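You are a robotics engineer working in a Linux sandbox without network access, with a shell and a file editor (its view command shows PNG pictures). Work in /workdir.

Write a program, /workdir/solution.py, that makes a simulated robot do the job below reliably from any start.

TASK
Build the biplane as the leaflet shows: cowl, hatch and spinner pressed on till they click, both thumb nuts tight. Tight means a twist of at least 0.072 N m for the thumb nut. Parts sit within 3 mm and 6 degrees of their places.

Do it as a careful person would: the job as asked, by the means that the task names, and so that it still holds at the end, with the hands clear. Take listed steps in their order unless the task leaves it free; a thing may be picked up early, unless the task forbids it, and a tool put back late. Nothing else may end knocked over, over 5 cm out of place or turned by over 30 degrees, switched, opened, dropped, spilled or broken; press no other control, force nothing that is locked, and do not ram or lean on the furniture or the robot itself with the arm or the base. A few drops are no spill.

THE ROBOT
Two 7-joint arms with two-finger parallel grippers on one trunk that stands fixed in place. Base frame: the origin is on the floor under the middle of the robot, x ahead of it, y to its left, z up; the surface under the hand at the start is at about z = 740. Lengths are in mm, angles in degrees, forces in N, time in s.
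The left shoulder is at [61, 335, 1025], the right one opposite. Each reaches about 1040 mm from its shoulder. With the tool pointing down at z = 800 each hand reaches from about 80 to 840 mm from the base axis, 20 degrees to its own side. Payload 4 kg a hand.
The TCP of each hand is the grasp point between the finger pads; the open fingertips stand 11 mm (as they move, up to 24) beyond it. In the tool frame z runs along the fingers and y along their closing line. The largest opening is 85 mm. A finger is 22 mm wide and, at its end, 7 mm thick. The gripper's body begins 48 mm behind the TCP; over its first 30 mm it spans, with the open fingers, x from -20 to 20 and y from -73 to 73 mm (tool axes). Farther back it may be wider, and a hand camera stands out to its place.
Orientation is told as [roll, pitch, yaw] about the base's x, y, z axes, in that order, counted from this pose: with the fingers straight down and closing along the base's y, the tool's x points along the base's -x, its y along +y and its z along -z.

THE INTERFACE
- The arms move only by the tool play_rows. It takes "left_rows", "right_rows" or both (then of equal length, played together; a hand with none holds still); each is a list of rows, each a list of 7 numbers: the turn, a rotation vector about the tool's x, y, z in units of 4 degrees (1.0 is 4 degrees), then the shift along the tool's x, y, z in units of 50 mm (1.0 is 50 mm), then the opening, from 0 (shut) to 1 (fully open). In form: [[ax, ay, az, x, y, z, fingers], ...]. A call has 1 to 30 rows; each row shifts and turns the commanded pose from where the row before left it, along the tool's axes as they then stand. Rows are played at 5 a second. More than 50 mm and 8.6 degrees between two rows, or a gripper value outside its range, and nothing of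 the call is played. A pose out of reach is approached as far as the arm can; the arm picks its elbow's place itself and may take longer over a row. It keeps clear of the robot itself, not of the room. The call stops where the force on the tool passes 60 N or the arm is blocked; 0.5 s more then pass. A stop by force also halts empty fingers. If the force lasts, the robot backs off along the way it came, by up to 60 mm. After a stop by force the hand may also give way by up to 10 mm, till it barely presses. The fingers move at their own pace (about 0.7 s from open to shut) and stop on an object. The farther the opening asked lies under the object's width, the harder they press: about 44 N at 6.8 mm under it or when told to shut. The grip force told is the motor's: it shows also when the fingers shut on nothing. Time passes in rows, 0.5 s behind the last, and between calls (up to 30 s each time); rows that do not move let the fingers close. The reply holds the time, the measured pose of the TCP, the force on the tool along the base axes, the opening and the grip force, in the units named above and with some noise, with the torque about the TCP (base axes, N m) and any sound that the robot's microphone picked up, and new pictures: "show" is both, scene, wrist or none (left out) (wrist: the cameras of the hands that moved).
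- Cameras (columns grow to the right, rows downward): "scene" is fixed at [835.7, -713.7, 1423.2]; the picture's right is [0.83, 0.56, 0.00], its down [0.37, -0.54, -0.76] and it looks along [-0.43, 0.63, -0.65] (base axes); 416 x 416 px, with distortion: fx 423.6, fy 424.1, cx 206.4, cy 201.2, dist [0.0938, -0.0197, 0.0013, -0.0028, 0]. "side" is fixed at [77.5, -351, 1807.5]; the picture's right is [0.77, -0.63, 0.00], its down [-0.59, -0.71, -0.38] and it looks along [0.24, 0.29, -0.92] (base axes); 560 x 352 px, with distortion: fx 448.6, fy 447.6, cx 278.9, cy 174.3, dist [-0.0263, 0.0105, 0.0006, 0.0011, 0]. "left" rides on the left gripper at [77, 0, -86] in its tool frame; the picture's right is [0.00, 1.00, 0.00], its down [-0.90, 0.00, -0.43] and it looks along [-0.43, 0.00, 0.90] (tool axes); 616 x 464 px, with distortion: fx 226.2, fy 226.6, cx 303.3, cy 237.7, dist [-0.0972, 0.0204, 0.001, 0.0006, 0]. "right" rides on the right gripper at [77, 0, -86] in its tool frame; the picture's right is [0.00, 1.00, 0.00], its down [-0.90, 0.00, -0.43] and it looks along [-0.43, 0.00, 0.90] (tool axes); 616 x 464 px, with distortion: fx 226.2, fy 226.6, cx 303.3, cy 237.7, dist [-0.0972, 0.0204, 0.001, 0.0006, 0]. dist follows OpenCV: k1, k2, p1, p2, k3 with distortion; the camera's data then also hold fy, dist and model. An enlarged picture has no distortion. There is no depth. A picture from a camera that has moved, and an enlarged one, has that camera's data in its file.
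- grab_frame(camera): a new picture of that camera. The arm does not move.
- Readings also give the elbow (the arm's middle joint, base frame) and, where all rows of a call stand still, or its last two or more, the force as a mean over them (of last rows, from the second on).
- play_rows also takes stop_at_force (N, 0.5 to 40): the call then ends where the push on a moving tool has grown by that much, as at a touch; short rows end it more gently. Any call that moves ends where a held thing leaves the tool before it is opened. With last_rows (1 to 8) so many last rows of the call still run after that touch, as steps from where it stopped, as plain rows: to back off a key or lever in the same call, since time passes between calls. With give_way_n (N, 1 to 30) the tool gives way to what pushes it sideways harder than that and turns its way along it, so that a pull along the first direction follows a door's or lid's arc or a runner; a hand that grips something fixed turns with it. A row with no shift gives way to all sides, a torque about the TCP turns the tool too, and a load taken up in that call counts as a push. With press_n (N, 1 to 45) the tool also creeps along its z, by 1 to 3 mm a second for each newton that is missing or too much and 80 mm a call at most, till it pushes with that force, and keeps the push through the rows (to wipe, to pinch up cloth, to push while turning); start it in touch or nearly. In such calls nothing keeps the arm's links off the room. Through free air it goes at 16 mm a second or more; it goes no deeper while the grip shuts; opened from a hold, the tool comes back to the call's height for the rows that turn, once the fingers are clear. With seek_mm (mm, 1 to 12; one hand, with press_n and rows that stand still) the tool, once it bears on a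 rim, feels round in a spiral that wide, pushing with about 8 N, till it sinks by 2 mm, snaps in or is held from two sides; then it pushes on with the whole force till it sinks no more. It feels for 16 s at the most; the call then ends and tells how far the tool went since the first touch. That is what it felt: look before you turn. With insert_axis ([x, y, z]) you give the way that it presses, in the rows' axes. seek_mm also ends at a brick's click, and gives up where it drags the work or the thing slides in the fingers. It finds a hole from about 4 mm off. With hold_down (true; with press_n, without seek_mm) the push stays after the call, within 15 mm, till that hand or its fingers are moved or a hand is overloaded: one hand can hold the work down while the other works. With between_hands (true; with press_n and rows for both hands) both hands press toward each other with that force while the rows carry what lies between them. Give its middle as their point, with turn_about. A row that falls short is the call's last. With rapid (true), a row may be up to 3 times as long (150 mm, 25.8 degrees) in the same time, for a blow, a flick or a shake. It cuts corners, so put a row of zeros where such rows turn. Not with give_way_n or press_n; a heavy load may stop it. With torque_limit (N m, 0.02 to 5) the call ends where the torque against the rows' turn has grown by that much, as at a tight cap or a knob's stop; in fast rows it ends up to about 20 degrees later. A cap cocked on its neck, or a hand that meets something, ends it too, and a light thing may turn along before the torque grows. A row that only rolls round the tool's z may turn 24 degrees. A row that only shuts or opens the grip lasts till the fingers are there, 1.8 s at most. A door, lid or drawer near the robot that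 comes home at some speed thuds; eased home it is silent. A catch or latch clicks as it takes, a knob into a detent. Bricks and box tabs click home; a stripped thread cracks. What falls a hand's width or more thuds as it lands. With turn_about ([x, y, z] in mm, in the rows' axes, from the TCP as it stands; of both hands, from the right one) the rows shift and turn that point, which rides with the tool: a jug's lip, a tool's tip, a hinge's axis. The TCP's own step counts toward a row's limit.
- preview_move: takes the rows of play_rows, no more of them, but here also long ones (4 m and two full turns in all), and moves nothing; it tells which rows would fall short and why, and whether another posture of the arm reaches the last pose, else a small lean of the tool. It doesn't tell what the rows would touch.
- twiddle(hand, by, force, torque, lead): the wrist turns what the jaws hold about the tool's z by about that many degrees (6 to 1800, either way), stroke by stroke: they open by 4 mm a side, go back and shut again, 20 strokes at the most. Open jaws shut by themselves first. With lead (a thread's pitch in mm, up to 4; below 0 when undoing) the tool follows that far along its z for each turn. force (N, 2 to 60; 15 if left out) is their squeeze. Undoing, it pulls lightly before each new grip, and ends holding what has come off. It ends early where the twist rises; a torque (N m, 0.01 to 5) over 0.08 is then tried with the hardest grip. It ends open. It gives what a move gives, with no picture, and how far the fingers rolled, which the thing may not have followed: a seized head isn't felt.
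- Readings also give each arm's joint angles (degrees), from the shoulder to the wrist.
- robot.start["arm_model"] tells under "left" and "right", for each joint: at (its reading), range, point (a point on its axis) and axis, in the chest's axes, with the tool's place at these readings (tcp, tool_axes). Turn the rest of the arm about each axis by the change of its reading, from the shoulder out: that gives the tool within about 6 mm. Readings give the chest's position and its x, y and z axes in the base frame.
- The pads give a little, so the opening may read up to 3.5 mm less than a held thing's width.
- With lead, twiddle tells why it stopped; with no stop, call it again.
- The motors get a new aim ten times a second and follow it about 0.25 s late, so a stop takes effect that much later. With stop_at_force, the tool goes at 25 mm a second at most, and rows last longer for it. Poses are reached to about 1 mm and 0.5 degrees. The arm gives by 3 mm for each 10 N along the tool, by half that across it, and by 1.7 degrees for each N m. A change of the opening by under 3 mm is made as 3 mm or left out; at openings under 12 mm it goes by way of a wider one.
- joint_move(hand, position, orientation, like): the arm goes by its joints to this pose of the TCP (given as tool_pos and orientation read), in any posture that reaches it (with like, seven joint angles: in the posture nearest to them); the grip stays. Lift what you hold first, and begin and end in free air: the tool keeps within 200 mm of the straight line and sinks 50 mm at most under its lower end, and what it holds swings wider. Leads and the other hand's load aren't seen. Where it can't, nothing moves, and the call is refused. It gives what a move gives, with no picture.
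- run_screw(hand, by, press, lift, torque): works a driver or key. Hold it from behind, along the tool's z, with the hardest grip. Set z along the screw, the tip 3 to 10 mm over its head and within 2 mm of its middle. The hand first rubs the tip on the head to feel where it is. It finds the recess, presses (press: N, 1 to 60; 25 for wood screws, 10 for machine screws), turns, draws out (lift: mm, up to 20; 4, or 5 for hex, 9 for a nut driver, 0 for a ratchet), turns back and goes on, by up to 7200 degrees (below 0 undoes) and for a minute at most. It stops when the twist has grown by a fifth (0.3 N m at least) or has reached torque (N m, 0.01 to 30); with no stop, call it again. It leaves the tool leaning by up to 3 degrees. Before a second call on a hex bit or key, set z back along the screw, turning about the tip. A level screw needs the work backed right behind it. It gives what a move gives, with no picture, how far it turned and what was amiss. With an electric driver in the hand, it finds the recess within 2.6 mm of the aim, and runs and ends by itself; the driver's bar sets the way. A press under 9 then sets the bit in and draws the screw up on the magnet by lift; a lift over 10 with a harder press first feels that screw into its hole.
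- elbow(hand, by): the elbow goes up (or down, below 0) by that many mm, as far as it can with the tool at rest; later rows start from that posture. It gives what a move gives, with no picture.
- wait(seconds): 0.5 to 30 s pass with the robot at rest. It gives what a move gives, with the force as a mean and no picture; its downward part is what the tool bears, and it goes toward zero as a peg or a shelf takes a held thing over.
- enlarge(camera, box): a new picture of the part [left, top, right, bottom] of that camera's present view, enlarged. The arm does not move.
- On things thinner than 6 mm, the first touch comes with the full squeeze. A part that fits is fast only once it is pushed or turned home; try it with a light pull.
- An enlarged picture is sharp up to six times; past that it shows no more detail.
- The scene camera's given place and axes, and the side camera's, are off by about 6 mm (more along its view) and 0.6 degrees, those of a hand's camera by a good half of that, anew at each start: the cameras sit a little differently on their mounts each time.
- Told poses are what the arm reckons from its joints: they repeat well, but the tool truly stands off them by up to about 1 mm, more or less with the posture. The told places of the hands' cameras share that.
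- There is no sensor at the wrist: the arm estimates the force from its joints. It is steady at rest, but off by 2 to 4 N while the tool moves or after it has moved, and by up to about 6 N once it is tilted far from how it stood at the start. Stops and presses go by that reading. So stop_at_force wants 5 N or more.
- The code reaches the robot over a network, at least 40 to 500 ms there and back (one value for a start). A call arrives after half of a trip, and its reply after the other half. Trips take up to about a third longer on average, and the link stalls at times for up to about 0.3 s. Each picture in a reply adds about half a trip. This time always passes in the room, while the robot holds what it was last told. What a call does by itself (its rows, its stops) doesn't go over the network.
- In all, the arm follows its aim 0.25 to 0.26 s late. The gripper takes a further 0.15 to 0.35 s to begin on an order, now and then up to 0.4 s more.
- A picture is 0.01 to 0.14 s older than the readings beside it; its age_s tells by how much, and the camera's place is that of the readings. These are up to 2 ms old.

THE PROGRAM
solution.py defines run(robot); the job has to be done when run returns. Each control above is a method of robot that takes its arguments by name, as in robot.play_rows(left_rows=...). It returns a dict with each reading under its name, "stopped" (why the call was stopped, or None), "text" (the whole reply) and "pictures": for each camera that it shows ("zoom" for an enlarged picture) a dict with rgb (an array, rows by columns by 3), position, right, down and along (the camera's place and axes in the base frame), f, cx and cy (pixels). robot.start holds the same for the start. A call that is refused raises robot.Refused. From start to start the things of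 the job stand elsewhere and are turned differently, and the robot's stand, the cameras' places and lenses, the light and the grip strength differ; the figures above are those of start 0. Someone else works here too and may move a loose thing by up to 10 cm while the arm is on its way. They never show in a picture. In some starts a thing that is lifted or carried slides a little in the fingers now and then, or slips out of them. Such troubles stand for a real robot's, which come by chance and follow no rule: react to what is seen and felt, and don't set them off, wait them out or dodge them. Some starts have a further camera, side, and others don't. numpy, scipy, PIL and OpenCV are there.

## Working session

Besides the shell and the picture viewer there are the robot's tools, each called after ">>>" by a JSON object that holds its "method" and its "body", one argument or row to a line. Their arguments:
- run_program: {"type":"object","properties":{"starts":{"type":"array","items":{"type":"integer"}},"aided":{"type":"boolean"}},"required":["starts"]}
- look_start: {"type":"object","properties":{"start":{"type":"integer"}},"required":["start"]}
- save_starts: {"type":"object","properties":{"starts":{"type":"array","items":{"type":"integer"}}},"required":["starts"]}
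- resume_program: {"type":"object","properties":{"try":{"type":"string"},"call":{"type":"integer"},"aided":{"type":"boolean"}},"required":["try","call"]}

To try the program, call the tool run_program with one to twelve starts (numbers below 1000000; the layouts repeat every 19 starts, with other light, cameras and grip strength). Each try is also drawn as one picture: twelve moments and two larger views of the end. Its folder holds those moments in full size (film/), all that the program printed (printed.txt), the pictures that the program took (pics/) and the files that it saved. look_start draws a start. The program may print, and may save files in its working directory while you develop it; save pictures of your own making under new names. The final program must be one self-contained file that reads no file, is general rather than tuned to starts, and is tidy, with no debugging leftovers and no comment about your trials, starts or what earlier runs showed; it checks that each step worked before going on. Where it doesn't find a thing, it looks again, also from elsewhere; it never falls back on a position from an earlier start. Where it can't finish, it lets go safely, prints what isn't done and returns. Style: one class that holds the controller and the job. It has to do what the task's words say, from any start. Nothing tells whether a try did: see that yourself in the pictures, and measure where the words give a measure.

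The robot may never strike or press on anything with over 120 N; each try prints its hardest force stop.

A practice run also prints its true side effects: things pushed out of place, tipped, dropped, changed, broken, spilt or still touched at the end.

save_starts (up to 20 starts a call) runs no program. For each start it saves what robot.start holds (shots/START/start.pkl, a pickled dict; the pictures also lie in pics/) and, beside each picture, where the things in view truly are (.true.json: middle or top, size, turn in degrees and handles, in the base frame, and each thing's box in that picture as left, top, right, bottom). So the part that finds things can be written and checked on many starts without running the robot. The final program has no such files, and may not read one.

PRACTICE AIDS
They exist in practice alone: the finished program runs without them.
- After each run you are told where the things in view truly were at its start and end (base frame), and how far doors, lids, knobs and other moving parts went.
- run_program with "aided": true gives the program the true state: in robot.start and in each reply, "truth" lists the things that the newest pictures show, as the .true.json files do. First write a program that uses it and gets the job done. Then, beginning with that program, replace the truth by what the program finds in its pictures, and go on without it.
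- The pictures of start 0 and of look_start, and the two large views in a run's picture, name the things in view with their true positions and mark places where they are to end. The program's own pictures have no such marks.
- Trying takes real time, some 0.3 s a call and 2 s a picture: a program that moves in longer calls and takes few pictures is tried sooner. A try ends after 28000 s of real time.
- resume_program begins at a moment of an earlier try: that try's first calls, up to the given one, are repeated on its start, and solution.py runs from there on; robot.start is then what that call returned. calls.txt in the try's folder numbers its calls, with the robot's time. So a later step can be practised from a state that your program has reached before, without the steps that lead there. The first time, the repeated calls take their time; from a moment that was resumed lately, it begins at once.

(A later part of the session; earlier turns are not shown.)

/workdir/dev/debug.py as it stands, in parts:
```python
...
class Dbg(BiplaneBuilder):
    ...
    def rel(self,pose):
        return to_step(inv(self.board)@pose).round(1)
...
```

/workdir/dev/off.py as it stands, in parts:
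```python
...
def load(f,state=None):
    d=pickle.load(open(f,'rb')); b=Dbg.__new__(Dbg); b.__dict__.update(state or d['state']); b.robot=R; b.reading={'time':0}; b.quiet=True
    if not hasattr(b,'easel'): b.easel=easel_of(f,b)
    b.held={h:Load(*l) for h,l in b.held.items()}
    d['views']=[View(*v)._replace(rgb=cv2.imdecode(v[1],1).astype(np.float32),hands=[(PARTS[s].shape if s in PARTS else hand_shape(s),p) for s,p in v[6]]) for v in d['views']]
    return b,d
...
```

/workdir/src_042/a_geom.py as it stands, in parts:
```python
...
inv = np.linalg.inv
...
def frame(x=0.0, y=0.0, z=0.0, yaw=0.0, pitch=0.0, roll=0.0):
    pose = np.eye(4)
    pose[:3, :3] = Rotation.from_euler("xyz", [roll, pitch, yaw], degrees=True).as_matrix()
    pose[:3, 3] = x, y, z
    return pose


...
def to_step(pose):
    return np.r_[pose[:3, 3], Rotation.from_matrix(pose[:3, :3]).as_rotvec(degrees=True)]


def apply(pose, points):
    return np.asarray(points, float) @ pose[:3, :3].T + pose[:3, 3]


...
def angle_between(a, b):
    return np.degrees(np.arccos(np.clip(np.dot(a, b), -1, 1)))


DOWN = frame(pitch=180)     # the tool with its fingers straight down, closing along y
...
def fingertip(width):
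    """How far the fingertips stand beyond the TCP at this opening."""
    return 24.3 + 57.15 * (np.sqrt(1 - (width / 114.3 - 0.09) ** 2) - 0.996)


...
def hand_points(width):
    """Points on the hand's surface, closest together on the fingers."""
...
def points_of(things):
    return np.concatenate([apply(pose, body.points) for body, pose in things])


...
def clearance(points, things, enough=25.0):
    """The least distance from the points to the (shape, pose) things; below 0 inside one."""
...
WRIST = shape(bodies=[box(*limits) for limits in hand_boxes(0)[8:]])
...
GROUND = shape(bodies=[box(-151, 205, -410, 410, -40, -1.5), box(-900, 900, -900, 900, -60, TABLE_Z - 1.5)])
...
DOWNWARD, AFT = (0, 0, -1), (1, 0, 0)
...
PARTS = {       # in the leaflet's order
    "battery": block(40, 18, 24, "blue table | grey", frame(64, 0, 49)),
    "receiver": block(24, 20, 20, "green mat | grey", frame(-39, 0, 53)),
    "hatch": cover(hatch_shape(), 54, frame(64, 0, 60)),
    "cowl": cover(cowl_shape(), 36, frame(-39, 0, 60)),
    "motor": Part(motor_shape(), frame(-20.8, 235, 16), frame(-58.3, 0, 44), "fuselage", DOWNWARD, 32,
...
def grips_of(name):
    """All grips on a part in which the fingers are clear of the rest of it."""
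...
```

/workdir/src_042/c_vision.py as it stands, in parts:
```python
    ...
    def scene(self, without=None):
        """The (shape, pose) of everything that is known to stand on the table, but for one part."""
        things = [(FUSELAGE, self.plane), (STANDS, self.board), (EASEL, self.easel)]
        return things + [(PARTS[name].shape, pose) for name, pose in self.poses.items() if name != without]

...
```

```bash
cd /workdir; cat src/d_search.py; cat dev/debug.py dev/off.py dev/all.py dev/drop.py dev/t13.py
```

```text
    # ------------------------------------------------------------------- finding parts that lie loose

    def ground(self, points):
        """The height of the mat or the table under points."""
        return self.board[2, 3] + TABLE_Z * (beyond_mat(apply(inv(self.board), points)) > 0)

    def landing(self, start, way):
        """The point on a falling line that is just over the first thing it meets."""
        for height in range(136, 0, -8):
            point = start + np.multiply(way, min(0, self.board[2, 3] + height - start[2]) / way[2])
            if clearance([point - (0, 0, 8)], self.scene(), 1) < 0:
                break
        return point

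    def nearer_hands(self, point, name=None):
        """The hands, the one on a point's side first; for a part that goes far to one side, the one on that."""
        seat = middle_at(name, PARTS[name].seat)[1] if name else 0
        side = seat if abs(seat) > 50 else point[1] - self.board[1, 3] / 2
        return sorted(HANDS, key=lambda hand: -HANDS[hand] * side)

    def rays(self, view, pixels):
        """The directions of pixels in their camera's frame, one unit deep."""
        fx, fy, cx, cy, distortion = view.lens
        matrix = np.array([[fx, 0, cx], [0, fy, cy], [0, 0, 1]])
        flat = cv2.undistortPoints(np.array(pixels, float).reshape(-1, 1, 2), matrix, distortion)[:, 0]
        return np.c_[flat, np.ones(len(flat))]

    def tints(self, view):
        """For each pixel the nearest of the TINTS, or "bare" for the table and the board with its lettering
        and its wooden rim.  The mat and the table are the measure of the light."""
        logs = np.log(cv2.GaussianBlur(view.rgb, (0, 0), 0.6) + 4)
        colours, size = logs[..., ::2] - logs[..., 1:2], logs.shape[1::-1]
        rows, columns = np.mgrid[2:size[1]:4, 2:size[0]:4]
        eye = inv(self.board) @ self.eye(view)
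        rays = self.rays(view, np.dstack([columns, rows])).reshape(*rows.shape, 3) @ eye[:3, :3].T
        on_mat, on_table = (cv2.resize(eye[:3, 3] + rays * (z - eye[2, 3]) / np.minimum(rays[..., 2:], -0.1), size)
                            for z in (0, TABLE_Z))
        outside = beyond_mat(on_mat)
        free = (outside < 25) & (self.silhouettes(view, self.scene() + view.hands, 2) == 0)
        free |= not free.any()
        cast = np.median((colours - np.where(outside[..., None] < 0, TINTS["mat"], TINTS["table"]))[free], axis=0)
        tints = np.array(list(TINTS))[norm(colours[:, :, None] - cast - list(TINTS.values()), axis=3).argmin(axis=2)]
        pale = logs[..., 1] > np.median(logs[free, 1]) - 0.15
        lettering = (np.abs(on_mat[..., :2] - (-134, 318)) < (12, 84)).all(axis=2) & pale
        rim = (outside > -3) & (beyond_mat(on_table) < 3)
        return np.where((tints == "mat") & (outside < 14) | (tints == "table") & (outside > -8)
                        | (tints == "wood") & (rim | lettering) | (tints == "grey") & lettering, "bare", tints)

    def evidence(self, view, name):
        """For each pixel how much it speaks for a part or, below 0, against it."""
        tints, (sought, _, further) = self.tints(view), PARTS[name].shape.tints.partition("|")
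        free = self.silhouettes(view, view.hands, 2) == 0
        top = cv2.morphologyEx(((tints == "bare") & free).astype(np.uint8), cv2.MORPH_OPEN, np.ones((9, 9), np.uint8))
        if top.any():
            cv2.fillConvexPoly(top, cv2.convexHull(cv2.findNonZero(top)), 1)
        weights = np.where((tints == "bare") & ("mat" not in sought), -1, -0.4)
        for tint in (sought + further).split():
            known = self.silhouettes(view, [thing for thing in self.scene() if tint in thing[0].tints.split()], 1.5)
            weights = np.where(tints == tint, (1 - known) * top * (1 if tint in sought else 0.4), weights)
        return (weights * free).astype(np.float32)

    def candidates(self, view, name):
        """The places that a picture from high above suggests for a part, the likeliest first."""
        eye, found, mask = self.eye(view), [], (self.evidence(view, name) == 1).astype(np.uint8)
        for operation in (cv2.MORPH_OPEN, cv2.MORPH_CLOSE):
            mask = cv2.morphologyEx(mask, operation, cv2.getStructuringElement(cv2.MORPH_ELLIPSE, (3, 3)))
        for outline in cv2.findContours(mask, cv2.RETR_EXTERNAL, cv2.CHAIN_APPROX_NONE)[0]:
            centre, radius = cv2.minEnclosingCircle(outline)
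            rays = self.rays(view, [centre, np.add(centre, (radius, 0)), np.add(centre, (0, radius))]) @ eye[:3, :3].T
            if radius < 2 or rays[:, 2].max() > -0.2:
                continue
            spot = self.landing(eye[:3, 3], rays[0])
            points = rays * (spot - eye[:3, 3])[2] / rays[:, 2:]
            size = 2 * norm(points[1:] - points[0], axis=1).min() / size_of(name)
            outside = max(beyond_mat(apply(inv(self.board), spot)), 0)
            if 0.35 < size < 1.6 and outside < 160:
                found.append((abs(np.log(size)) + outside / 100, spot))
        return [spot for _, spot in sorted(found, key=lambda entry: entry[0])]

    def matches(self, sights, name, turns, spot, reach):
        """For each of these turns the pose within reach of a spot in which a part's silhouettes cover most of
        the evidence in the (view, evidence) sights.  Gives the merits and the poses, best first."""
        size, half = size_of(name), 32
        bodies = [body - middle_of(name) for body in PARTS[name].shape.bodies]
        corners, breaks = np.concatenate(bodies), np.cumsum([len(body) for body in bodies])[:-1]
        steps, height = np.linspace(-reach, reach, 29), spot[2] - self.ground(spot)
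        heights = np.linspace(max(0, height - 45), height + 25 + size / 3, 28)
        places = np.stack(np.meshgrid(spot[0] + steps, spot[1] + steps, heights), axis=-1).reshape(-1, 3)
        slack, heights = heights[1] - heights[0], places[:, 2].copy()
        places[:, 2] += self.ground(places)
        windows, found, astray = [], [], 150 * (norm(places - spot, axis=1) / size) ** 2
        for view, evidence in sights:
            centre, scale = self.project(view, spot), 48 * norm(spot - view.camera[:3, 3]) / size / view.lens[0]
            cells = np.rint((self.project(view, places) - centre) * scale).astype(int)
            margin = min(np.abs(cells).max(), 70)
            warp = np.c_[np.eye(2) * scale, half + margin - centre * scale]
            smooth = cv2.GaussianBlur(evidence, (0, 0), 0.5 / scale)
            window = cv2.warpAffine(smooth, warp, (2 * (half + margin) + 1,) * 2)
            windows.append((view, centre, scale, window, np.clip(cells + margin, 0, 2 * margin) @ (1, 2 * margin + 1)))
        for turn in turns:
            points = corners @ turn.T
            afloat = heights + points[:, 2].min()
            merit = -np.maximum(afloat, -30 * (afloat + slack)) - astray
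            for view, centre, scale, window, cells in windows:
                outline = np.zeros((4 * half + 2,) * 2, np.float32)
                pixels = (self.project(view, spot + points) - centre) * scale + half + 0.25
                for body in np.split(np.rint(pixels * 32).astype(np.int32), breaks):
                    cv2.fillConvexPoly(outline, cv2.convexHull(body), 1, shift=4)
                outline = cv2.resize(outline, None, fx=0.5, fy=0.5, interpolation=cv2.INTER_AREA)
                merit += cv2.matchTemplate(window, outline, cv2.TM_CCORR).ravel()[cells]
            pose = frame(*places[merit.argmax()])
            pose[:3, :3] = turn
            found.append((merit.max(), pose @ frame(*-middle_of(name))))
        return [pose for _, pose in sorted(found, key=lambda entry: -entry[0])]

    @staticmethod
    def distinct(name, poses, count):
        """The first few poses that are turned differently."""
        chosen = []
        for pose in poses[:400]:
            if len(chosen) < count and all(turn_between(name, pose, known) > 20 for known in chosen):
                chosen.append(pose)
        return chosen

    def homes(self, name):
        """The poses of a part on its stand, where the propeller can turn, and on the plane."""
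        part = PARTS[name]
        rolls = () if part.stand is None else range(-45, 46, 9) if name == "propeller" else (0,)
        return [self.board @ part.stand @ frame(roll=roll) for roll in rolls] + [self.plane @ part.seat]

    def homes_at(self, name, spot):
        return [pose for pose in self.homes(name) if norm(spot - middle_at(name, pose)) < 25]

    def recognise(self, sights, name, spot):
        """The best fit of a part near a spot: in one of its homes, at rest on the mat or the table, or leaning."""
        views, size = [view for view, _ in sights], size_of(name)
        play = np.clip(size / 25, 1.2, 3)

        def judge(pose, *spreads):
            """The fit to all pictures, scored in each by itself: they may disagree by a millimetre."""
            middle = frame(*middle_at(name, pose))
            for spread in spreads:
                pose = self.fit(views, name, pose, spread, middle).pose
            apart = [self.fit([view], name, pose, (0.6, 0.6, 0.3, 0.3, 0.3, 0.6), middle) for view in views]
            return Fit(pose, np.mean([fit.score for fit in apart]), np.mean([fit.support for fit in apart]))

        def best():
            return max(fits, key=lambda fit: fit.support, default=Fit(None))

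        def possible(fit):
            points = apply(fit.pose, PARTS[name].shape.points)
            return clearance(points, self.scene() + [(GROUND, raised(self.board, 1.5))], 0) > -4

        def leaning(guesses):
            judged = (judge(guess, (play, play, play, 6, 6, 6), (1, 1, 1, 3, 3, 3)) for guess in guesses)
            return [Fit(fit.pose, fit.score - 0.04, fit.support * 0.92) for fit in filter(possible, judged)]

        fits = [judge(pose, (6, 6, 1, 2, 1, 4), (2, 2, 1, 2, 1, 2)) for pose in self.homes_at(name, spot)]
        sights = [sight for sight in sights if self.shows(*sight, spot, size)]
        if best().score > 0.9 or not sights:
            return best()
        yaws = np.array([frame(yaw=yaw)[:3, :3] for yaw in range(0, 360, 6)])
        resting = [yaws @ posture[:3, :3] for posture in postures(name)]
        for reach in (size / 2 + 15, size / 2):
            spot = middle_at(name, self.matches(sights, name, np.concatenate(resting)[::2], spot, reach)[0])
        for turns in resting:
            for guess in self.distinct(name, self.matches(sights, name, turns, spot, size / 4), 4):
                afloat = self.corners(name, guess)[:, 2].min() - self.ground(middle_at(name, guess))
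                fits += filter(possible, [judge(raised(guess, -afloat), (play, play, 0.5, 0.6, 0.6, 5))])
        for turns in resting + [Rotation.random(120, 0).as_matrix()] if best().score < 0.8 else ():
            for count, spread in ((14, 22), (30, 7), (30, 3)):
                jolts = np.random.default_rng(0).normal(0, spread, (count, len(turns), 3))
                turns = Rotation.from_rotvec(jolts.reshape(-1, 3), True).as_matrix() @ np.tile(turns, (count, 1, 1))
                guesses = self.distinct(name, self.matches(sights, name, turns, spot, size / 3), 5)
                turns = np.array(guesses)[:, :3, :3]
            fits += leaning(guesses)
        if is_flat(name) and best().score > 0.5:
            middle = frame(*middle_of(name))
            flips = (np.diag(signs) for signs in ((1, 1, 1, 1), (1, -1, -1, 1), (-1, 1, -1, 1), (-1, -1, 1, 1)))
            fits += leaning([best().pose @ middle @ flip @ inv(middle) for flip in flips])
        if name == "upper wing":
            fits = [fit for fit in fits if self.lettered(views, fit.pose) == (fit.pose[2, 2] > 0)]
        return best()

    def lettered(self, views, pose):
        """Whether the upper wing shows its lettering, by which alone its top differs from its underside."""
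        shares = [0.0]
        for view in views:
            rgb, seen = self.plan_view(view, pose @ frame(z=4), np.arange(-6, 17), np.r_[-90:-35, 35:90])
            redness = np.log((rgb[seen, 0] + 4) / (rgb[seen, 1] + 4))
            shares += [np.ptp(np.percentile(redness, (30, 90)))] if seen.any() else []
        return max(shares) > 0.06

    def shows(self, view, evidence, spot, size):
        """Whether there is evidence enough near a spot for a part of this size."""
        per_mm = view.lens[0] / norm(spot - view.camera[:3, 3])
        rows, columns = np.nonzero(cv2.blur(evidence, (3, 3)) > 0.5)
        near = norm(np.c_[columns, rows] - self.project(view, spot), axis=1) < (size / 2 + 15) * per_mm
        return near.sum() > (0.12 * size * per_mm) ** 2

    def look_round(self, spot, size):
        """Pictures of a spot from one side after another."""
        used = []
        for hand, turn in product(self.nearer_hands(spot), (0, 90, 180, 45, 135, -45, 225, -90)):
            yaw = self.bearing(hand, frame(*spot)) + HANDS[hand] * (turn + 20)
            tool = self.viewpoint(hand, spot, max(305, 1.2 * size), yaw, 0, 26)
            blind = hidden(spot[None] + (0, 0, 4), self.planned_view(hand, tool).camera[:3, 3], self.scene()[:2])
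            if (all(abs(wrap(yaw - each)) > 60 for each in used) and not blind[0]
                    and clearance(apply(tool, hand_points(FULL_OPENING)), self.scene()) >= 20):
                self.park(self.other(hand))
                self.opening[hand] = FULL_OPENING
                if self.travel(hand, tool):
                    self.wait()
                    used.append(yaw)
                    yield self.look(hand, [spot], 0.4 * size + 16)

    def examine(self, name, spot):
        """Looks at a spot till two sides show something like a part there, and takes note of it if it is one."""
        sights, size = [], size_of(name)
        for count, view in enumerate(self.look_round(spot, size), 1):
            sight = view, self.evidence(view, name)
            if self.homes_at(name, spot) or self.shows(*sight, spot, size):
                sights.append(sight)
            if len(sights) == 2 or count == 2 + 2 * len(sights):
                break
        fit = self.recognise(sights, name, spot) if sights else Fit(None)
        if fit.score >= GOOD_FIT + 0.05:
            self.poses[name] = settled(name, fit.pose)
        return name in self.poses

    def lose(self, name):
        self.lost[name] = middle_at(name, self.poses.pop(name))

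    def missing(self):
        return [name for name in PARTS if name not in self.poses]

    def search(self, wanted):
        """Unless a part's place is known: looks where it was, and over the board, till those of all parts are."""
        for name in self.missing():
            if name in self.lost:
                self.examine(name, self.lost.pop(name))
        if wanted in self.poses:
            return True
        tried = []
        lookouts = (30, 210, 0), (20, 230, 180), (30, 60, 60), (30, 330, 270)
        for (x, y, yaw), hand in product(lookouts, ("right", "left")):
            if not self.missing():
< truncated lines 249-273 >
...robot.n}]",*[np.round(x,2).tolist() if isinstance(x,np.ndarray) else round(float(x),2) if isinstance(x,float) else x for x in a],file=f)
    def rel(self,pose):
        return to_step(inv(self.board)@pose).round(1)
    def play(self,hand,rows,goal,**o):
        if not o and not self.nopath and self.board is not None and len(rows)>2 and any(abs(v)>1e-6 for v in rows[0][:6]): self.check_path(hand,rows)
        ok=super().play(hand,rows,goal,**o)
        if not ok and not o: self.log('!! NOT ARRIVED',hand,to_step(inv(goal)@self.tool(hand)),self.reading['stopped'])
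        return ok
    def check_path(self,hand,rows):
        t=self.aim[hand]; o=self.other(hand); worst=(9,); pts=hand_points(round(max(self.opening[hand],self.width(hand))))
        busy=[(hand_shape(round(self.width(o)),None),self.tool(o))]
        for i,r in enumerate(rows):
            t=t@from_step(np.r_[np.array(r[3:6])*50,np.array(r[:3])*4])
            if t[2,3]<self.board[2,3]+230: worst=min(worst,(clearance(apply(t,pts),self.scene(),3),i,'hand'))
            worst=min(worst,(clearance(apply(t,pts[::5]),busy,15)-10,i,'other hand'))
            if hand in self.held and 2<i<len(rows)-3 and t[2,3]<self.board[2,3]+230: worst=min(worst,(clearance(apply(t@self.held[hand][1],PARTS[self.held[hand][0]].shape.points),self.scene(),3),i,'load'))
        if worst[0]<0.0: self.log('!! PATH',hand,*worst,'of',len(rows))
    def fit(self,views,what,guess,spread,pivot=None):
        r=super().fit(views,what,guess,spread,pivot); pv=guess if pivot is None else pivot
        if self.quiet: return r
        Dbg.nfit+=1
        self.log(f'fit{Dbg.nfit}',what,f'{r.score:.2f} doubt {r.doubt:.2f}','d',to_step(inv(pv)@r.pose@inv(guess)@pv).round(1))
        if self.save: self.draw(views,what,r.pose,f'f{Dbg.nfit:03d}_{what.replace(" ","")}',dict(guess=guess,spread=spread,pivot=pivot))
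        return r
    def overlay(self,v,what,pose):
        im=np.ascontiguousarray((255*(np.clip(v.rgb,0,255)/255)**.8).astype(np.uint8)[:,:,::-1])
        if pose is None: return im
        P,D=self.edge_points(v,shape_of(what),pose,self.in_the_way(v,what),7)
        if len(P):
            off,h=self.nearest_edges(self.edge_profiles(v,P,D,pose,pose,2)[0])
            for (a,b),o,m in zip(self.project(v,apply(pose,P)),off,h): cv2.circle(im,(int(a*16),int(b*16)),16,(255,255,0) if abs(o)<1.2 and m>7 else (255,0,255),-1,cv2.LINE_AA,4)
        return im
    def draw(self,views,what,pose,name,extra={}):
        for k,v in enumerate(views): cv2.imwrite(f'{name}_{k}.jpg',self.overlay(v,what,pose))
        pickle.dump(dict(views=[tuple(v._replace(rgb=cv2.imencode('.jpg',np.clip(v.rgb+.5,0,255).astype(np.uint8),[cv2.IMWRITE_JPEG_QUALITY,98,cv2.IMWRITE_JPEG_SAMPLING_FACTOR,cv2.IMWRITE_JPEG_SAMPLING_FACTOR_444])[1],hands=light(v.hands))) for v in views],what=what,pose=pose,state=self.state(),**extra),open(name+'.pkl','wb'))
    KEEP='easel aim opening told_mount mount_error board plane poses held mounted clicked lost fast'.split()
    def state(self):
        d={k:getattr(self,k) for k in self.KEEP if hasattr(self,k)}; d['held']={h:tuple(l) for h,l in self.held.items()}; return d
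    def checkpoint(self,tag):
        pickle.dump(dict(self.state(),arm_model=self.robot.start['arm_model']),open(f'state_{self.robot.n}.pkl','wb')); self.log('CHECKPOINT',tag,'call',self.robot.n,f'real {time.time()-self.t0:.0f} cpu {time.process_time():.0f}')
    t0=time.time()
    def calibrate(self,hand):
        r=super().calibrate(hand); self.log('mount',hand,r,to_step(self.mount_error[hand]),'board',to_step(self.board)); return r
    def candidates(self,view,name):
        r=super().candidates(view,name)
        if not self.quiet:
            Dbg.nfit+=1; self.log(f'cand{Dbg.nfit}',name,[apply(inv(self.board),s)[:2].round().tolist() for s in r])
            if view is not getattr(self,'lastview',None): self.draw([view],name,None,f'f{Dbg.nfit:03d}_search')
            self.lastview=view
        return r
    def recognise(self,sights,name,spot):
        q=self.quiet; self.quiet=True; t=time.process_time(); views=[s[0] for s in sights]
        try: r=super().recognise(sights,name,spot)
        finally: self.quiet=q
        if not q:
            Dbg.nfit+=1; self.log(f'rec{Dbg.nfit}',name,f'{r.score:.2f}',*([] if r.pose is None else [self.rel(r.pose),'awk',round(awkwardness(name,r.pose[2,:3]))]),f'{time.process_time()-t:.1f}s')
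            self.draw(views,name,r.pose,f'f{Dbg.nfit:03d}_R{name.replace(" ","")}',dict(spot=spot))
        return r
    def nudge(self,name):
        self.log('NUDGE',name); self.nopath=True; r=super().nudge(name); self.nopath=False; self.log('nudged',r); return r
    def straighten(self,name):
        self.log('STRAIGHTEN',name); return super().straighten(name)
    def grip_in_place(self,name):
        self.log('GRIP IN PLACE',name,np.array(self.misplacement(name,self.poses[name]))); return super().grip_in_place(name)
    def park(self,hand,unwind=False):
        if unwind or self.wound_up(hand): self.log('UNWIND',hand,unwind,self.reading[hand+'_joint angles'])
        return super().park(hand,unwind)
    def hand_over(self,giver):
        self.log('HAND OVER',giver); plan=super().hand_over(giver); self.log('handed over',to_step(plan.grip.tool@frame(z=fingertip(plan.grip.width))@inv(DOWN)).round()); return plan
    def way_out(self,hand):
        r=super().way_out(hand)
        if r.any(): self.log('way out',r.round())
        return r
    def lay_down(self,hand):
        n=self.held[hand].name; self.log('LAY DOWN',n); self.laying=True
        try: super().lay_down(hand)
        finally: self.laying=False
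    laying=False
    def choose(self,name,plans,*a):
        t=time.process_time(); r=super().choose(name,plans,*a)
        if r: self.log('PLAN',name,r[0],'grip',to_step(r[1].grip.tool@frame(z=fingertip(r[1].grip.width))@inv(DOWN)).round(),'gap',r[1].gap,'from',self.rel(r[1].pose),'lean',round(angle_between((r[1].pose@r[1].grip.tool)[:3,2],DOWNWARD)),'to',None if r[1].target is None else self.rel(r[1].target),f'{time.process_time()-t:.1f}s')
        else: self.log('NO PLAN',name,f'{time.process_time()-t:.1f}s')
        return r
    def push(self,hand,goal):
        f0=self.force(hand); r=super().push(hand,goal); self.log('push','free' if r else 'stopped','left',(goal[:3,3]-self.tool(hand)[:3,3]).round(1),'dF',(self.force(hand)-f0).round(),'w',self.width(hand)); return r
    def wiggle(self,hand,way,r):
        t=self.tool(hand); f=self.force(hand); self.nopath=True; super().wiggle(hand,way,r); self.nopath=False; self.log('wiggle',r,(self.tool(hand)-t)[:3,3].round(1),(self.force(hand)-f).round())
    nopath=False
    def watch(self,hand,*a):
        r=super().watch(hand,*a); self.log('watch',r,self.rel(self.aim[hand])[:3].round(),self.reading[hand+'_orientation']); return r
    def press(self,hand,goal,way,limit):
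        self.trace=[]; self.tr=(hand,goal,way,self.force(hand)); super().press(hand,goal,way,limit); self.log('press',self.clicked,' '.join(self.trace)); self.tr=None
    def move(self,*a,**k):
        r=super().move(*a,**k)
        if self.tr: h,g,w,f=self.tr; self.trace.append(f"{(self.tool(h)-g)[:3,3]@w:.1f}/{(f-self.force(h))@w:.0f}")
        return r
    def set_fingers(self,hand,w):
        super().set_fingers(hand,w); self.log('fingers',hand,float(w),'->',self.width(hand),self.reading[hand+'_gripper_force'])
    def feed(self,hand,goal):
        self.log('feed clearance',clearance(apply(goal,hand_points(round(self.held[hand].width))),self.scene(),9)); return super().feed(hand,goal)
    def find_plane(self):
        super().find_plane(); self.log('PLANE',self.rel(self.plane),self.in_chocks(self.plane))
    def release(self,hand,*a):
        n,p,_=self.held[hand]; self.log('RELEASE',n,*(('at',self.rel(self.tool(hand)@p),'awk',round(awkwardness(n,(self.tool(hand)@p)[2,:3]))) if self.laying else ('rel seat',to_step(inv(self.plane@PARTS[n].seat)@self.tool(hand)@p).round(1)))); return super().release(hand,*a)
    def attempt(self,name):
        try: return super().attempt(name)
        except Exception as e:
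            self.log('!! TROUBLE',name,repr(e)[:300]); self.tr=None
            if not isinstance(e,RuntimeError): self.log(traceback.format_exc())
            self.ntrouble+=1
            if self.ntrouble>self.maxtrouble: raise KeyError('too many troubles')
            raise
    def mount(self,name):
        self.checkpoint('before '+name); self.log('==== MOUNT',name); r=super().mount(name)
        if name in self.poses: self.log('==== DONE',name,r,'rel seat',to_step(inv(self.plane@PARTS[name].seat)@self.poses[name]).round(1))
        return r
class Counter:
    def __init__(s,r,n=0): s._r=r; s.n=n; s.start=dict(r.start); s.Refused=r.Refused; s.lasttext=''
    def __getattr__(s,k):
        f=getattr(s._r,k)
        def g(**a):
            s.n+=1; r=f(**a); s.lasttext=r['text']
            extra={a_:str(b)[:110].split('; the commanded')[0] for a_,b in r.items() if k!='enlarge' and not any(a_.startswith(p) for p in('stopped in','stops so','left_','right_','chest','time','text','pictures','truth','left joints','right joints','left hand would','right hand would')) and b}
            if 'as much as was asked' in extra.get('stopped',''): del extra['stopped']
            if extra and k!='preview_move':
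                with open('log.txt','a') as fh: print(f'   c{s.n} {k}',extra,*([r[a['hand']+x] for x in('_tool_pos','_orientation')] if k=='twiddle' else []),file=fh)
            return r
        return g
def make(robot,state=None):
    if not state:
        pickle.dump(robot.start['pictures'],open('wide.pkl','wb')); return Dbg(Counter(robot))
    st=pickle.load(open(state,'rb')); c=Counter(robot,int(state.split('_')[-1][:-4])); c.start['arm_model']=st.pop('arm_model')
    c.start['pictures']=pickle.load(open(os.path.dirname(state)+'/wide.pkl','rb')); pickle.dump(c.start['pictures'],open('wide.pkl','wb'))
    b=Dbg(c); st['held']={h:Load(*l) for h,l in st['held'].items()}; b.__dict__.update(st); return b
"""offline helpers: load a saved fit"""
import os; os.environ["OMP_NUM_THREADS"]=os.environ["OPENBLAS_NUM_THREADS"]="1"
import sys,pickle,glob,os
sys.path.insert(0,'/workdir')
src=''.join(open(f).read() for f in sorted(glob.glob('/workdir/src/*.py')))+open('/workdir/dev/debug.py').read()
exec(compile(src,'sol','exec'))
class R: n=0
def load(f,state=None):
    d=pickle.load(open(f,'rb')); b=Dbg.__new__(Dbg); b.__dict__.update(state or d['state']); b.robot=R; b.reading={'time':0}; b.quiet=True
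    if not hasattr(b,'easel'): b.easel=easel_of(f,b)
    b.held={h:Load(*l) for h,l in b.held.items()}
    d['views']=[View(*v)._replace(rgb=cv2.imdecode(v[1],1).astype(np.float32),hands=[(PARTS[s].shape if s in PARTS else hand_shape(s),p) for s,p in v[6]]) for v in d['views']]
    return b,d
def ortho(b,v,pose,x0,x1,y0,y1,res=0.1,grid=5):
    xs,ys=np.arange(x0,x1,res),np.arange(y0,y1,res)
    g=np.stack([*np.meshgrid(xs,ys),np.zeros((len(ys),len(xs)))],-1)
    px=b.project(v,apply(pose,g)).astype(np.float32)
    im=cv2.remap(v.rgb,px,None,cv2.INTER_CUBIC); im=np.ascontiguousarray((255*(np.clip(im,0,255)/255)**.75).astype(np.uint8)[:,:,::-1])
    if grid:
      for x in np.arange(np.ceil(x0/grid)*grid,x1,grid):
        cv2.putText(im,f'{x:g}',(int((x-x0)/res)-8,10),0,.35,(255,255,0),1)
        for y in np.arange(np.ceil(y0/grid)*grid,y1,grid): cv2.circle(im,(int(round((x-x0)/res)),int(round((y-y0)/res))),1,(255,255,0),-1)
      for y in np.arange(np.ceil(y0/grid)*grid,y1,grid): cv2.putText(im,f'{y:g}',(0,int((y-y0)/res)+4),0,.35,(255,255,0),1)
    return im

_easels={}
def easel_of(f,b):
    d=os.path.dirname(f)
    if d not in _easels:
        _easels[d]=b.board@frame(230,15,-12)
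        for g in sorted(glob.glob(d+'/f*_search.pkl'))[:2]:
            c,e=load(g); c.find_easel(e['views'][0]); _easels[d]=c.easel
    return _easels[d]
def run(robot):
    print(os.getcwd())
    b=make(robot)
    try: b.build()
    finally: b.checkpoint('end')
class Drop(Dbg):
    todrop={}; armed=None
    def insert(self,hand,plan):
        n=self.held[hand].name
        if n in self.todrop: self.armed=self.todrop.pop(n)
        try: return super().insert(hand,plan)
        finally: self.armed=None
    def play(self,hand,rows,goal,**o):
        if self.armed is not None and hand in self.held and len(rows)>5:
            k=min(int(self.armed*len(rows)),len(rows)-2,20); self.armed=None; w=min(1,(self.held[hand].width+12)/85)
            rows=[list(r) for r in rows[:k+3]]
            for r in rows[k:]: r[6]=w
            self.note(self.robot.play_rows(**{hand+'_rows':rows+[[0]*6+[w]]*3}))
            self.log('DROPPED',self.held[hand].name,'row',k,'at',self.rel(self.tool(hand))[:3].round())
            self.note(self.robot.play_rows(**{hand+'_rows':[[0]*7]*5})); self.aim[hand]=self.tool(hand)
            name,held,_=self.held.pop(hand); self.lost[name]=self.landing(middle_at(name,self.tool(hand)@held),DOWNWARD)
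            raise RuntimeError(f'the {name} was dropped for a test')
        return super().play(hand,rows,goal,**o)
def run(robot):
    s=int(os.getcwd().split('start')[-1]); rng=np.random.default_rng(s)
    pickle.dump(robot.start['pictures'],open('wide.pkl','wb')); b=Drop(Counter(robot))
    b.todrop={n:rng.uniform(0.05,0.9) for n in PARTS if rng.random()<0.25}; b.maxtrouble=6
    try:
        b.prepare()
        for n in PARTS:
            if PARTS[n].onto in PARTS and PARTS[n].onto not in b.mounted: continue
            b.ntrouble=0
            try: ok=b.mount(n)
            except KeyError: ok=False
            if not ok: print('FAILED',n); b.log('FAILED',n); b.persist(b.recover)
        b.persist(b.clear_hands)
        print('left:',[n for n in PARTS if n not in b.mounted])
    finally: b.checkpoint('end')
exec(open('/workdir/dev/off.py').read())
f=sorted(glob.glob('/workdir/runs/041_start174/f087*.pkl'))[0]
b,d=load(f); b.tried=[]
def g(plan): return to_step(plan.grip.tool@frame(z=fingertip(plan.grip.width))@inv(DOWN)).round().astype(int).tolist()
for name in sys.argv[1].split(','):
    order=list(PARTS); b.mounted=order[:order.index(name)]
    b.poses={n:b.plane@PARTS[n].seat for n in b.mounted}
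    seat=b.plane@PARTS[name].seat
    for post in postures(name):
        lying=b.board@frame(-35,-220,0,30)@post; b.poses[name]=lying
        direct=list(islice(b.plans(name,lying,seat),1))
        print(name,'up',post[2,:3].round(2),'awk',round(awkwardness(name,lying[2,:3])),'direct',[g(p) for p in direct])
        if direct: continue
        out=[]
        for plan in b.plans(name,lying):
            down,pose=min(ways_down(name, inv(plan.grip.tool), plan.grip.width),key=lambda e:e[0])
            lean = angle_between((plan.pose @ plan.grip.tool)[:3, 2], DOWNWARD)
            out.append((round(down + plan.grip.cost / 2 + lean / 8 - plan.gap),round(down),'lean',round(lean),'w',plan.grip.width,'gc',plan.grip.cost,'up',pose[2,:3].round(1).tolist()))
        for o in sorted(out)[:6:2]: print('     ',*o)
```

```bash
cd /workdir; ls runs/042_start181 | grep -v '\.jpg' | head -100 | tr '\n' ' '; echo; grep -n "CHECKPOINT\|==== \|NO PLAN\|TROUBLE" runs/042_start181/log.txt | cut -c1-170 | head -70
```

```text
calls.txt f001_fuselage.pkl f002_fuselage.pkl f003_fuselage.pkl f004_fuselage.pkl f005_fuselage.pkl f006_fuselage.pkl f007_fuselage.pkl f008_fuselage.pkl f009_easel.pkl f010_easel.pkl f011_easel.pkl f012_easel.pkl f013_search.pkl f014_Rbattery.pkl f017_Rhatch.pkl f019_Rcowl.pkl f021_Rleftnut.pkl f023_Rrightnut.pkl f024_easel.pkl f025_easel.pkl f026_easel.pkl f027_easel.pkl f028_search.pkl f029_Rreceiver.pkl f030_battery.pkl f031_fuselage.pkl f032_fuselage.pkl f033_fuselage.pkl f034_battery.pkl f035_fuselage.pkl f036_fuselage.pkl f037_fuselage.pkl f038_battery.pkl f039_receiver.pkl f040_fuselage.pkl f041_fuselage.pkl f042_fuselage.pkl f043_receiver.pkl f044_receiver.pkl f045_receiver.pkl f046_receiver.pkl f047_receiver.pkl f048_receiver.pkl f049_receiver.pkl f050_receiver.pkl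 f051_receiver.pkl f052_receiver.pkl f053_receiver.pkl f054_fuselage.pkl f055_fuselage.pkl f056_fuselage.pkl f057_receiver.pkl f058_hatch.pkl f059_fuselage.pkl f060_fuselage.pkl f061_fuselage.pkl f062_hatch.pkl f063_fuselage.pkl f064_fuselage.pkl f065_fuselage.pkl f066_hatch.pkl f067_cowl.pkl f068_fuselage.pkl f069_fuselage.pkl f070_fuselage.pkl f071_cowl.pkl f072_fuselage.pkl f073_fuselage.pkl f074_fuselage.pkl f075_cowl.pkl f076_motor.pkl f077_fuselage.pkl f078_fuselage.pkl f079_fuselage.pkl f080_motor.pkl f081_fuselage.pkl f082_fuselage.pkl f083_fuselage.pkl f084_motor.pkl f085_propeller.pkl f086_motor.pkl f087_motor.pkl f088_motor.pkl f089_propeller.pkl f090_propeller.pkl f091_propeller.pkl f092_propeller.pkl f093_propeller.pkl f094_propeller.pkl f095_propeller.pkl f096_propeller.pkl f097_propeller.pkl f098_propeller.pkl f099_propeller.pkl f100_motor.pkl f101_motor.pkl f102_motor.pkl f103_propeller.pkl f104_spinner.pkl 
11:[60s c42] CHECKPOINT before battery call 42 real 26 cpu 3
12:[60s c42] ==== MOUNT battery
50:[218s c134] ==== DONE battery True rel seat [0.3, 0.2, 0.6, 0.5, 0.6, 0.1]
51:[218s c134] CHECKPOINT before receiver call 134 real 230 cpu 31
52:[218s c134] ==== MOUNT receiver
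79:[277s c168] ==== DONE receiver True rel seat [0.1, -0.4, 0.5, -0.4, 0.2, 0.0]
80:[277s c168] CHECKPOINT before hatch call 168 real 291 cpu 36
81:[277s c168] ==== MOUNT hatch
100:[341s c207] ==== DONE hatch True rel seat [0.4, 0.1, 0.2, -0.3, 0.1, -0.1]
101:[341s c207] CHECKPOINT before cowl call 207 real 352 cpu 39
102:[341s c207] ==== MOUNT cowl
121:[405s c245] ==== DONE cowl True rel seat [0.2, 0.1, 0.3, -0.1, -0.1, 0.0]
122:[405s c245] CHECKPOINT before motor call 245 real 417 cpu 43
123:[405s c245] ==== MOUNT motor
140:[467s c279] ==== DONE motor True rel seat [-0.0, 0.1, 0.3, -0.0, -0.7, 0.0]
141:[467s c279] CHECKPOINT before propeller call 279 real 468 cpu 46
142:[467s c279] ==== MOUNT propeller
170:[517s c311] ==== DONE propeller True rel seat [-1.1, 0.1, -0.4, 0.6, -1.1, -0.1]
171:[517s c311] CHECKPOINT before spinner call 311 real 516 cpu 49
172:[517s c311] ==== MOUNT spinner
173:[517s c311] NO PLAN spinner 0.8s
183:[585s c340] NO PLAN spinner 0.5s
192:[634s c364] NO PLAN spinner 0.5s
201:[693s c388] NO PLAN spinner 0.5s
210:[750s c412] NO PLAN spinner 0.5s
219:[812s c439] NO PLAN spinner 0.5s
228:[875s c463] NO PLAN spinner 0.5s
237:[942s c487] NO PLAN spinner 0.5s
246:[1005s c511] NO PLAN spinner 0.5s
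255:[1066s c535] NO PLAN spinner 0.5s
264:[1132s c559] NO PLAN spinner 0.5s
273:[1191s c582] NO PLAN spinner 0.5s
282:[1253s c605] NO PLAN spinner 0.6s
291:[1315s c629] NO PLAN spinner 0.5s
300:[1376s c653] NO PLAN spinner 0.5s
309:[1435s c677] NO PLAN spinner 0.5s
318:[1499s c704] NO PLAN spinner 0.6s
327:[1563s c731] NO PLAN spinner 0.5s
336:[1625s c754] NO PLAN spinner 0.5s
345:[1685s c778] NO PLAN spinner 0.6s
358:[1765s c807] CHECKPOINT before tailplane call 807 real 2382 cpu 440
359:[1765s c807] ==== MOUNT tailplane
361:[1804s c826] NO PLAN tailplane 3.0s
370:[1860s c857] NO PLAN tailplane 2.2s
379:[1915s c889] NO PLAN tailplane 2.1s
388:[1971s c921] NO PLAN tailplane 2.2s
397:[2029s c954] NO PLAN tailplane 2.6s
406:[2086s c986] NO PLAN tailplane 2.3s
415:[2146s c1017] NO PLAN tailplane 2.5s
424:[2205s c1050] NO PLAN tailplane 2.5s
433:[2263s c1083] NO PLAN tailplane 2.5s
442:[2320s c1116] NO PLAN tailplane 2.2s
451:[2376s c1148] NO PLAN tailplane 2.2s
460:[2432s c1180] NO PLAN tailplane 1.8s
469:[2488s c1212] NO PLAN tailplane 1.9s
478:[2544s c1245] NO PLAN tailplane 2.1s
487:[2598s c1276] NO PLAN tailplane 2.3s
496:[2655s c1308] NO PLAN tailplane 2.3s
505:[2714s c1341] NO PLAN tailplane 2.3s
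514:[2771s c1373] NO PLAN tailplane 2.4s
523:[2829s c1405] NO PLAN tailplane 2.3s
532:[2884s c1437] NO PLAN tailplane 2.4s
545:[2938s c1466] CHECKPOINT before left wing call 1466 real 3330 cpu 576
546:[2938s c1466] ==== MOUNT left wing
565:[2998s c1504] ==== DONE left wing True rel seat [0.8, 0.2, -0.2, -1.3, -0.4, 0.1]
566:[2998s c1504] CHECKPOINT before right wing call 1504 real 3371 cpu 581
567:[2998s c1504] ==== MOUNT right wing
586:[3055s c1536] ==== DONE right wing True rel seat [0.4, 0.3, -0.9, 1.0, -0.4, -0.1]
587:[3055s c1536] CHECKPOINT before left strut call 1536 real 3419 cpu 591
588:[3055s c1536] ==== MOUNT left strut
```

```bash
cd /workdir; tail -22 src/d_search.py; head -8 dev/debug.py; ls runs | grep -E "start(10|29|48|67|86|105|124|143|162|181)$"
```

```text
            return True
        tried = []
        lookouts = (30, 210, 0), (20, 230, 180), (30, 60, 60), (30, 330, 270)
        for (x, y, yaw), hand in product(lookouts, ("right", "left")):
            if not self.missing():
                break
            side = HANDS[hand]
            self.park(self.other(hand))
            self.opening[hand] = FULL_OPENING
            if not self.travel(hand, self.viewpoint(hand, apply(self.board, (x, side * y, 0)), 400, side * yaw)):
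                continue
            self.wait()
            view = self.look(hand)
            self.find_easel(view)
            for name in self.missing():
                for spot in self.candidates(view, name)[:3]:
                    if sum(name == each and norm(spot - place) < 15 for each, place in tried) < 2:
                        if self.examine(name, spot):
                            break
                        tried.append((name, spot))
        spots = {tuple(middle_at(wanted, pose).round()) for pose in self.homes(wanted)}
        return wanted in self.poses or any(self.examine(wanted, np.array(spot)) for spot in spots)


import pickle, time, os, traceback
def light(things): return [(next((k for k in PARTS if PARTS[k].shape is s),None) or round(2*s.bodies[0][:,1].min()),p) for s,p in things]
class Dbg(BiplaneBuilder):
    ntrouble=0; maxtrouble=10; nfit=0; save=True; quiet=False; tr=None
    def log(self,*a):
        with open('log.txt','a') as f: print(f"[{self.reading['time']:.0f}s c{self.robot.n}]",*[np.round(x,2).tolist() if isinstance(x,np.ndarray) else round(float(x),2) if isinstance(x,float) else x for x in a],file=f)
009_start10
040_start162
042_start181
```

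```bash
cd /workdir; cat > dev/t14.py <<'E'
exec(open('/workdir/dev/off.py').read())
f=sorted(glob.glob('/workdir/runs/042_start181/f104*.pkl'))[0]
b,d=load(f); b.tried=[]
st=pickle.load(open('/workdir/runs/042_start181/state_311.pkl','rb')); st.pop('arm_model'); b.__dict__.update(st)
def g(grip): return to_step(grip.tool@frame(z=fingertip(grip.width))@inv(DOWN)).round().astype(int).tolist()
name='spinner'
seat=b.plane@PARTS[name].seat
print(b.rel(b.plane), b.rel(b.poses['propeller']), b.rel(b.poses['motor']), b.rel(b.poses['spinner']))
things=b.scene(name)+[(GROUND,b.board)]
seen=set()
for grip in grips_of(name):
  for turn in PARTS[name].alike:
    tool=seat@turn@grip.tool
    if angle_between(tool[:3,2],DOWNWARD)<31 and grip.cost<1:
        print(g(grip), round(angle_between(tool[:3,2],DOWNWARD)), [round(clearance(apply(tool,hand_points(16)),[t],3),1) for t in things if clearance(apply(tool,hand_points(16)),[t],3)<3], round(clearance(points_of(things),[(WRIST,tool)],3),1))
E
python3 dev/t14.py; sed -n 142,183p runs/042_start181/log.txt | cut -c1-200; grep -h "PLAN spinner\|PLAN tailpl" runs/040_start162/log.txt runs/041_start16[45]/log.txt | cut -c1-200
```

```text
[ 0.7  0.7  0.   0.   0.  -0.2] [-87.6   1.1  43.6   0.6  -1.1  -0.3] [-57.6   1.1  44.6  -0.   -0.8  -0.2] [ -52.2 -340.    30.    -0.    -3.5    0. ]
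[-12, 0, -6, 0, 0, 0] 0 [np.float64(0.3)] 3
[-12, 0, -6, 0, 0, 0] 30 [np.float64(0.6)] 3
[-12, 0, -6, 0, 0, 0] 30 [np.float64(0.4)] 3
[-14, 0, -6, 0, 15, 0] 15 [np.float64(-0.5)] 3
[-16, 0, -5, 0, 30, 0] 30 [np.float64(-1.0), np.float64(-1.2)] -7.2
[-16, 0, 5, 0, 150, 0] 30 [np.float64(-1.1), np.float64(-1.2)] -7.6
[-14, 0, 6, 0, 165, 0] 15 [np.float64(-1.8), np.float64(-0.5)] -2.5
[-12, 0, 6, 0, 180, 0] 30 [np.float64(0.4)] 3
[-12, 0, 6, 0, 180, 0] 0 [np.float64(0.3)] 3
[-12, 0, 6, 0, 180, 0] 30 [np.float64(0.6)] 3
[-11, 0, 6, 0, -165, 0] 15 [np.float64(0.0)] 3
[-9, 0, 5, 0, -150, 0] 30 [np.float64(0.4)] 3
[-9, 0, -5, 0, -30, 0] 30 [np.float64(0.4)] 3
[-11, 0, -6, 0, -15, 0] 15 [np.float64(0.0)] 3
[-12, 0, -6, 0, 0, 180] 0 [np.float64(0.3)] 3
[-12, 0, -6, 0, 0, 180] 30 [np.float64(0.6)] 3
[-12, 0, -6, 0, 0, 180] 30 [np.float64(0.4)] 3
[-11, 0, -6, -23, 0, 178] 15 [np.float64(0.0)] 3
[-9, 0, -5, -47, 0, 174] 30 [np.float64(0.4)] 3
[-10, 0, 5, -174, 0, 47] 30 [np.float64(0.4)] 3
[-11, 0, 6, -178, 0, 23] 15 [np.float64(0.0)] 3
[-12, 0, 6, -180, 0, 0] 30 [np.float64(0.4)] 3
[-12, 0, 6, -180, 0, 0] 0 [np.float64(0.3)] 3
[-12, 0, 6, -180, 0, 0] 30 [np.float64(0.6)] 3
[-14, 0, 6, 178, 0, 23] 15 [np.float64(-0.5)] 3
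[-16, 0, 5, 174, 0, 47] 30 [np.float64(-1.0), np.float64(-1.2)] -7.2
[-16, 0, -5, 47, 0, 174] 30 [np.float64(-1.1), np.float64(-1.2)] -7.6
[-14, 0, -6, 23, 0, 178] 15 [np.float64(-1.8), np.float64(-0.5)] -2.5
[467s c279] ==== MOUNT propeller
[473s c283] PLAN propeller left grip [-4.0, 0.0, -7.0, 0.0, 0.0, 0.0] gap 16 from [-14.8, 335.0, 30.0, 0.0, 0.0, -0.0] lean 0 to [-87.3, 0.6, 44.0, 0.0, 0.0, -0.2] 0.8s
[478s c286] fit85 propeller 0.91 doubt 0.17 d [0.4, 0.5, -0.0, -0.0, 0.0, -0.3]
[483s c289] fingers left 0.0 -> 80.0 23.1
[483s c289] way out [-18.0, 0.0, -0.0]
[496s c295] watch True [-187.0, -149.0, 149.0] [0.1, -21.8, 64.6]
[498s c298] fit86 motor 0.99 doubt 0.39 d [-0.4, 0.3, 0.1, -0.0, -0.0, -0.0]
[498s c298] fit87 motor 0.00 doubt inf d [0.0, 0.0, 0.0, -0.0, 0.0, -0.0]
[498s c298] fit88 motor 0.00 doubt inf d [-0.0, -0.0, 0.0, 0.0, 0.0, 0.0]
[498s c298] fit89 propeller 0.70 doubt 0.23 d [-0.8, 0.2, 0.9, -0.5, 1.8, 0.6]
[498s c298] fit90 propeller 0.68 doubt 0.21 d [-0.6, 0.2, 0.7, -1.7, 0.7, 0.0]
[498s c298] fit91 propeller 0.70 doubt 0.19 d [0.0, 0.0, -0.0, -0.0, -0.1, -0.0]
[498s c298] fit92 propeller 0.58 doubt 0.41 d [2.7, -0.0, -3.3, -1.4, 9.3, 0.1]
[498s c298] fit93 propeller 0.57 doubt 0.30 d [-0.2, -0.1, 0.2, -0.0, 0.3, 0.0]
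[498s c298] fit94 propeller 0.73 doubt 0.22 d [-1.1, 0.2, 1.3, -2.0, -12.1, -0.0]
[498s c298] fit95 propeller 0.70 doubt 0.21 d [-0.0, 0.0, 0.0, -0.1, -0.4, -0.0]
[498s c298] fit96 propeller 0.40 doubt 0.31 d [0.1, 0.2, 1.3, -2.0, 12.0, -0.0]
[498s c298] fit97 propeller 0.40 doubt 0.27 d [-0.1, 0.1, 0.0, 0.1, 0.4, -0.0]
[498s c298] fit98 propeller 0.49 doubt 0.22 d [-0.4, 0.2, 0.1, 1.3, -7.6, -0.2]
[498s c298] fit99 propeller 0.50 doubt 0.20 d [0.0, 0.0, -0.0, -0.0, -0.2, -0.0]
[500s c299] feed clearance 9
[511s c305] push free left [1.2, -0.5, 1.5] dF [-1.0, -1.0, 2.0] w 80.0
[512s c306] RELEASE propeller rel seat [2.7, 0.6, -1.5, 0.0, -0.7, 0.2]
[514s c307] fingers left 90.0 -> 85.2 0.2
[517s c311] fit100 motor 0.93 doubt 0.29 d [1.1, 0.2, 0.1, -0.0, -0.1, 0.1]
[517s c311] fit101 motor 0.81 doubt 0.80 d [-0.6, -0.7, -0.2, -0.0, -0.1, -0.0]
[517s c311] fit102 motor 0.84 doubt 0.73 d [-1.4, -0.5, -0.6, -0.0, -0.0, -0.0]
[517s c311] fit103 propeller 0.89 doubt 0.20 d [-1.0, -0.1, -0.5, 0.6, -0.2, -0.1]
[517s c311] ==== DONE propeller True rel seat [-1.1, 0.1, -0.4, 0.6, -1.1, -0.1]
[517s c311] CHECKPOINT before spinner call 311 real 516 cpu 49
[517s c311] ==== MOUNT spinner
[517s c311] NO PLAN spinner 0.8s
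[532s c315] PLAN spinner right grip [-14.0, 0.0, -6.0, 0.0, 15.0, 0.0] gap 16 from [-52.2, -340.0, 30.0, -0.0, -3.5, 0.0] lean 12 to None 0.2s
[538s c318] fit104 spinner 0.98 doubt 0.15 d [-0.7, 0.7, -0.0, -0.0, -0.0, 0.1]
[544s c321] fingers right 0.0 -> 16.1 23.6
[544s c321] way out [-18.0, 0.0, -0.0]
[548s c323] LAY DOWN spinner
[563s c329] push stopped left [0.1, 0.0, -4.9] dF [-1.0, 0.0, -0.0] w 16.1
[563s c329] RELEASE spinner at [-11.3, -259.9, 10.6, 0.2, -14.9, 0.4] awk 15
[565s c330] fingers right 26.1 -> 25.9 0.1
[585s c340] rec105 spinner 0.95 [-8.0, -261.4, 7.9, 180.0, -0.7, -0.1] awk 0 1.1s
[585s c340] NO PLAN spinner 0.5s
[1602s c940] PLAN tailplane left grip [15.0, -30.0, 4.0, -24.0, 24.0, 88.0] gap 16 from [70.5, 305.0, 12.0, 0.0, 0.0, -0.0] lean 30 to [148.4, 0.8, 60.0, 0.0, 0.0, 0.1] 1.6s
[1668s c1000] NO PLAN tailplane 4.0s
[1668s c1001] PLAN tailplane left grip [15.0, 0.0, 1.0, 0.0, 0.0, 90.0] gap 16 from [-84.2, 346.4, 1.0, -0.0, 0.0, 110.7] lean 0 to None 0.1s
[1712s c1033] PLAN tailplane left grip [15.0, -30.0, 4.0, -24.0, 24.0, 88.0] gap 16 from [70.8, 304.9, 12.3, -0.0, 0.0, -0.1] lean 30 to [148.4, 0.7, 60.0, 0.0, 0.0, 0.1] 1.1s
[1790s c1084] PLAN tailplane left grip [15.0, -30.0, 4.0, -24.0, 24.0, 88.0] gap 16 from [70.1, 305.4, 12.8, 0.0, 0.0, -2.3] lean 30 to [148.4, 0.6, 60.0, 0.0, 0.0, 0.1] 1.0s
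[1868s c1138] PLAN tailplane left grip [15.0, -30.0, 4.0, -24.0, 24.0, 88.0] gap 16 from [70.2, 309.3, 12.6, -0.0, 0.0, -6.5] lean 30 to [148.6, 0.6, 60.0, 0.0, 0.0, 0.1] 1.6s
[1951s c1189] PLAN tailplane left grip [15.0, -30.0, 4.0, -24.0, 24.0, 88.0] gap 16 from [70.2, 306.6, 12.9, 0.0, 0.0, -2.6] lean 30 to [148.4, 0.8, 60.0, 0.0, 0.0, 0.1] 1.2s
[2030s c1240] PLAN tailplane left grip [15.0, -30.0, 4.0, -24.0, 24.0, 88.0] gap 16 from [70.3, 306.9, 12.8, -0.0, -0.0, -1.9] lean 30 to [148.4, 0.8, 60.0, 0.0, 0.0, 0.1] 1.0s
[587s c375] PLAN spinner right grip [-12.0, -0.0, 6.0, -180.0, 0.0, 0.0] gap 16 from [-52.2, -340.0, 30.0, 179.9, -0.0, 5.5] lean 3 to [-95.0, 0.1, 44.0, -150.0, 0.1, -0.0] 1.2s
[662s c429] PLAN tailplane left grip [15.0, 0.0, 1.0, 0.0, 0.0, 90.0] gap 16 from [70.5, 305.0, 12.0, 0.0, 0.0, -0.0] lean 0 to [149.5, -0.2, 60.0, 0.0, 0.0, -0.1] 1.8s
[577s c342] PLAN spinner right grip [-12.0, 0.0, -4.0, 0.0, 0.0, 0.0] gap 16 from [-52.2, -340.0, 30.0, -0.0, -3.5, -0.0] lean 4 to [-94.5, 1.0, 44.0, 0.0, 0.0, -0.1] 0.8s
[650s c390] PLAN tailplane left grip [15.0, 0.0, 1.0, 0.0, 0.0, 90.0] gap 16 from [70.5, 305.0, 12.0, 0.0, 0.0, -0.0] lean 0 to [148.8, 1.2, 60.0, 0.0, 0.0, -0.1] 2.0s
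```

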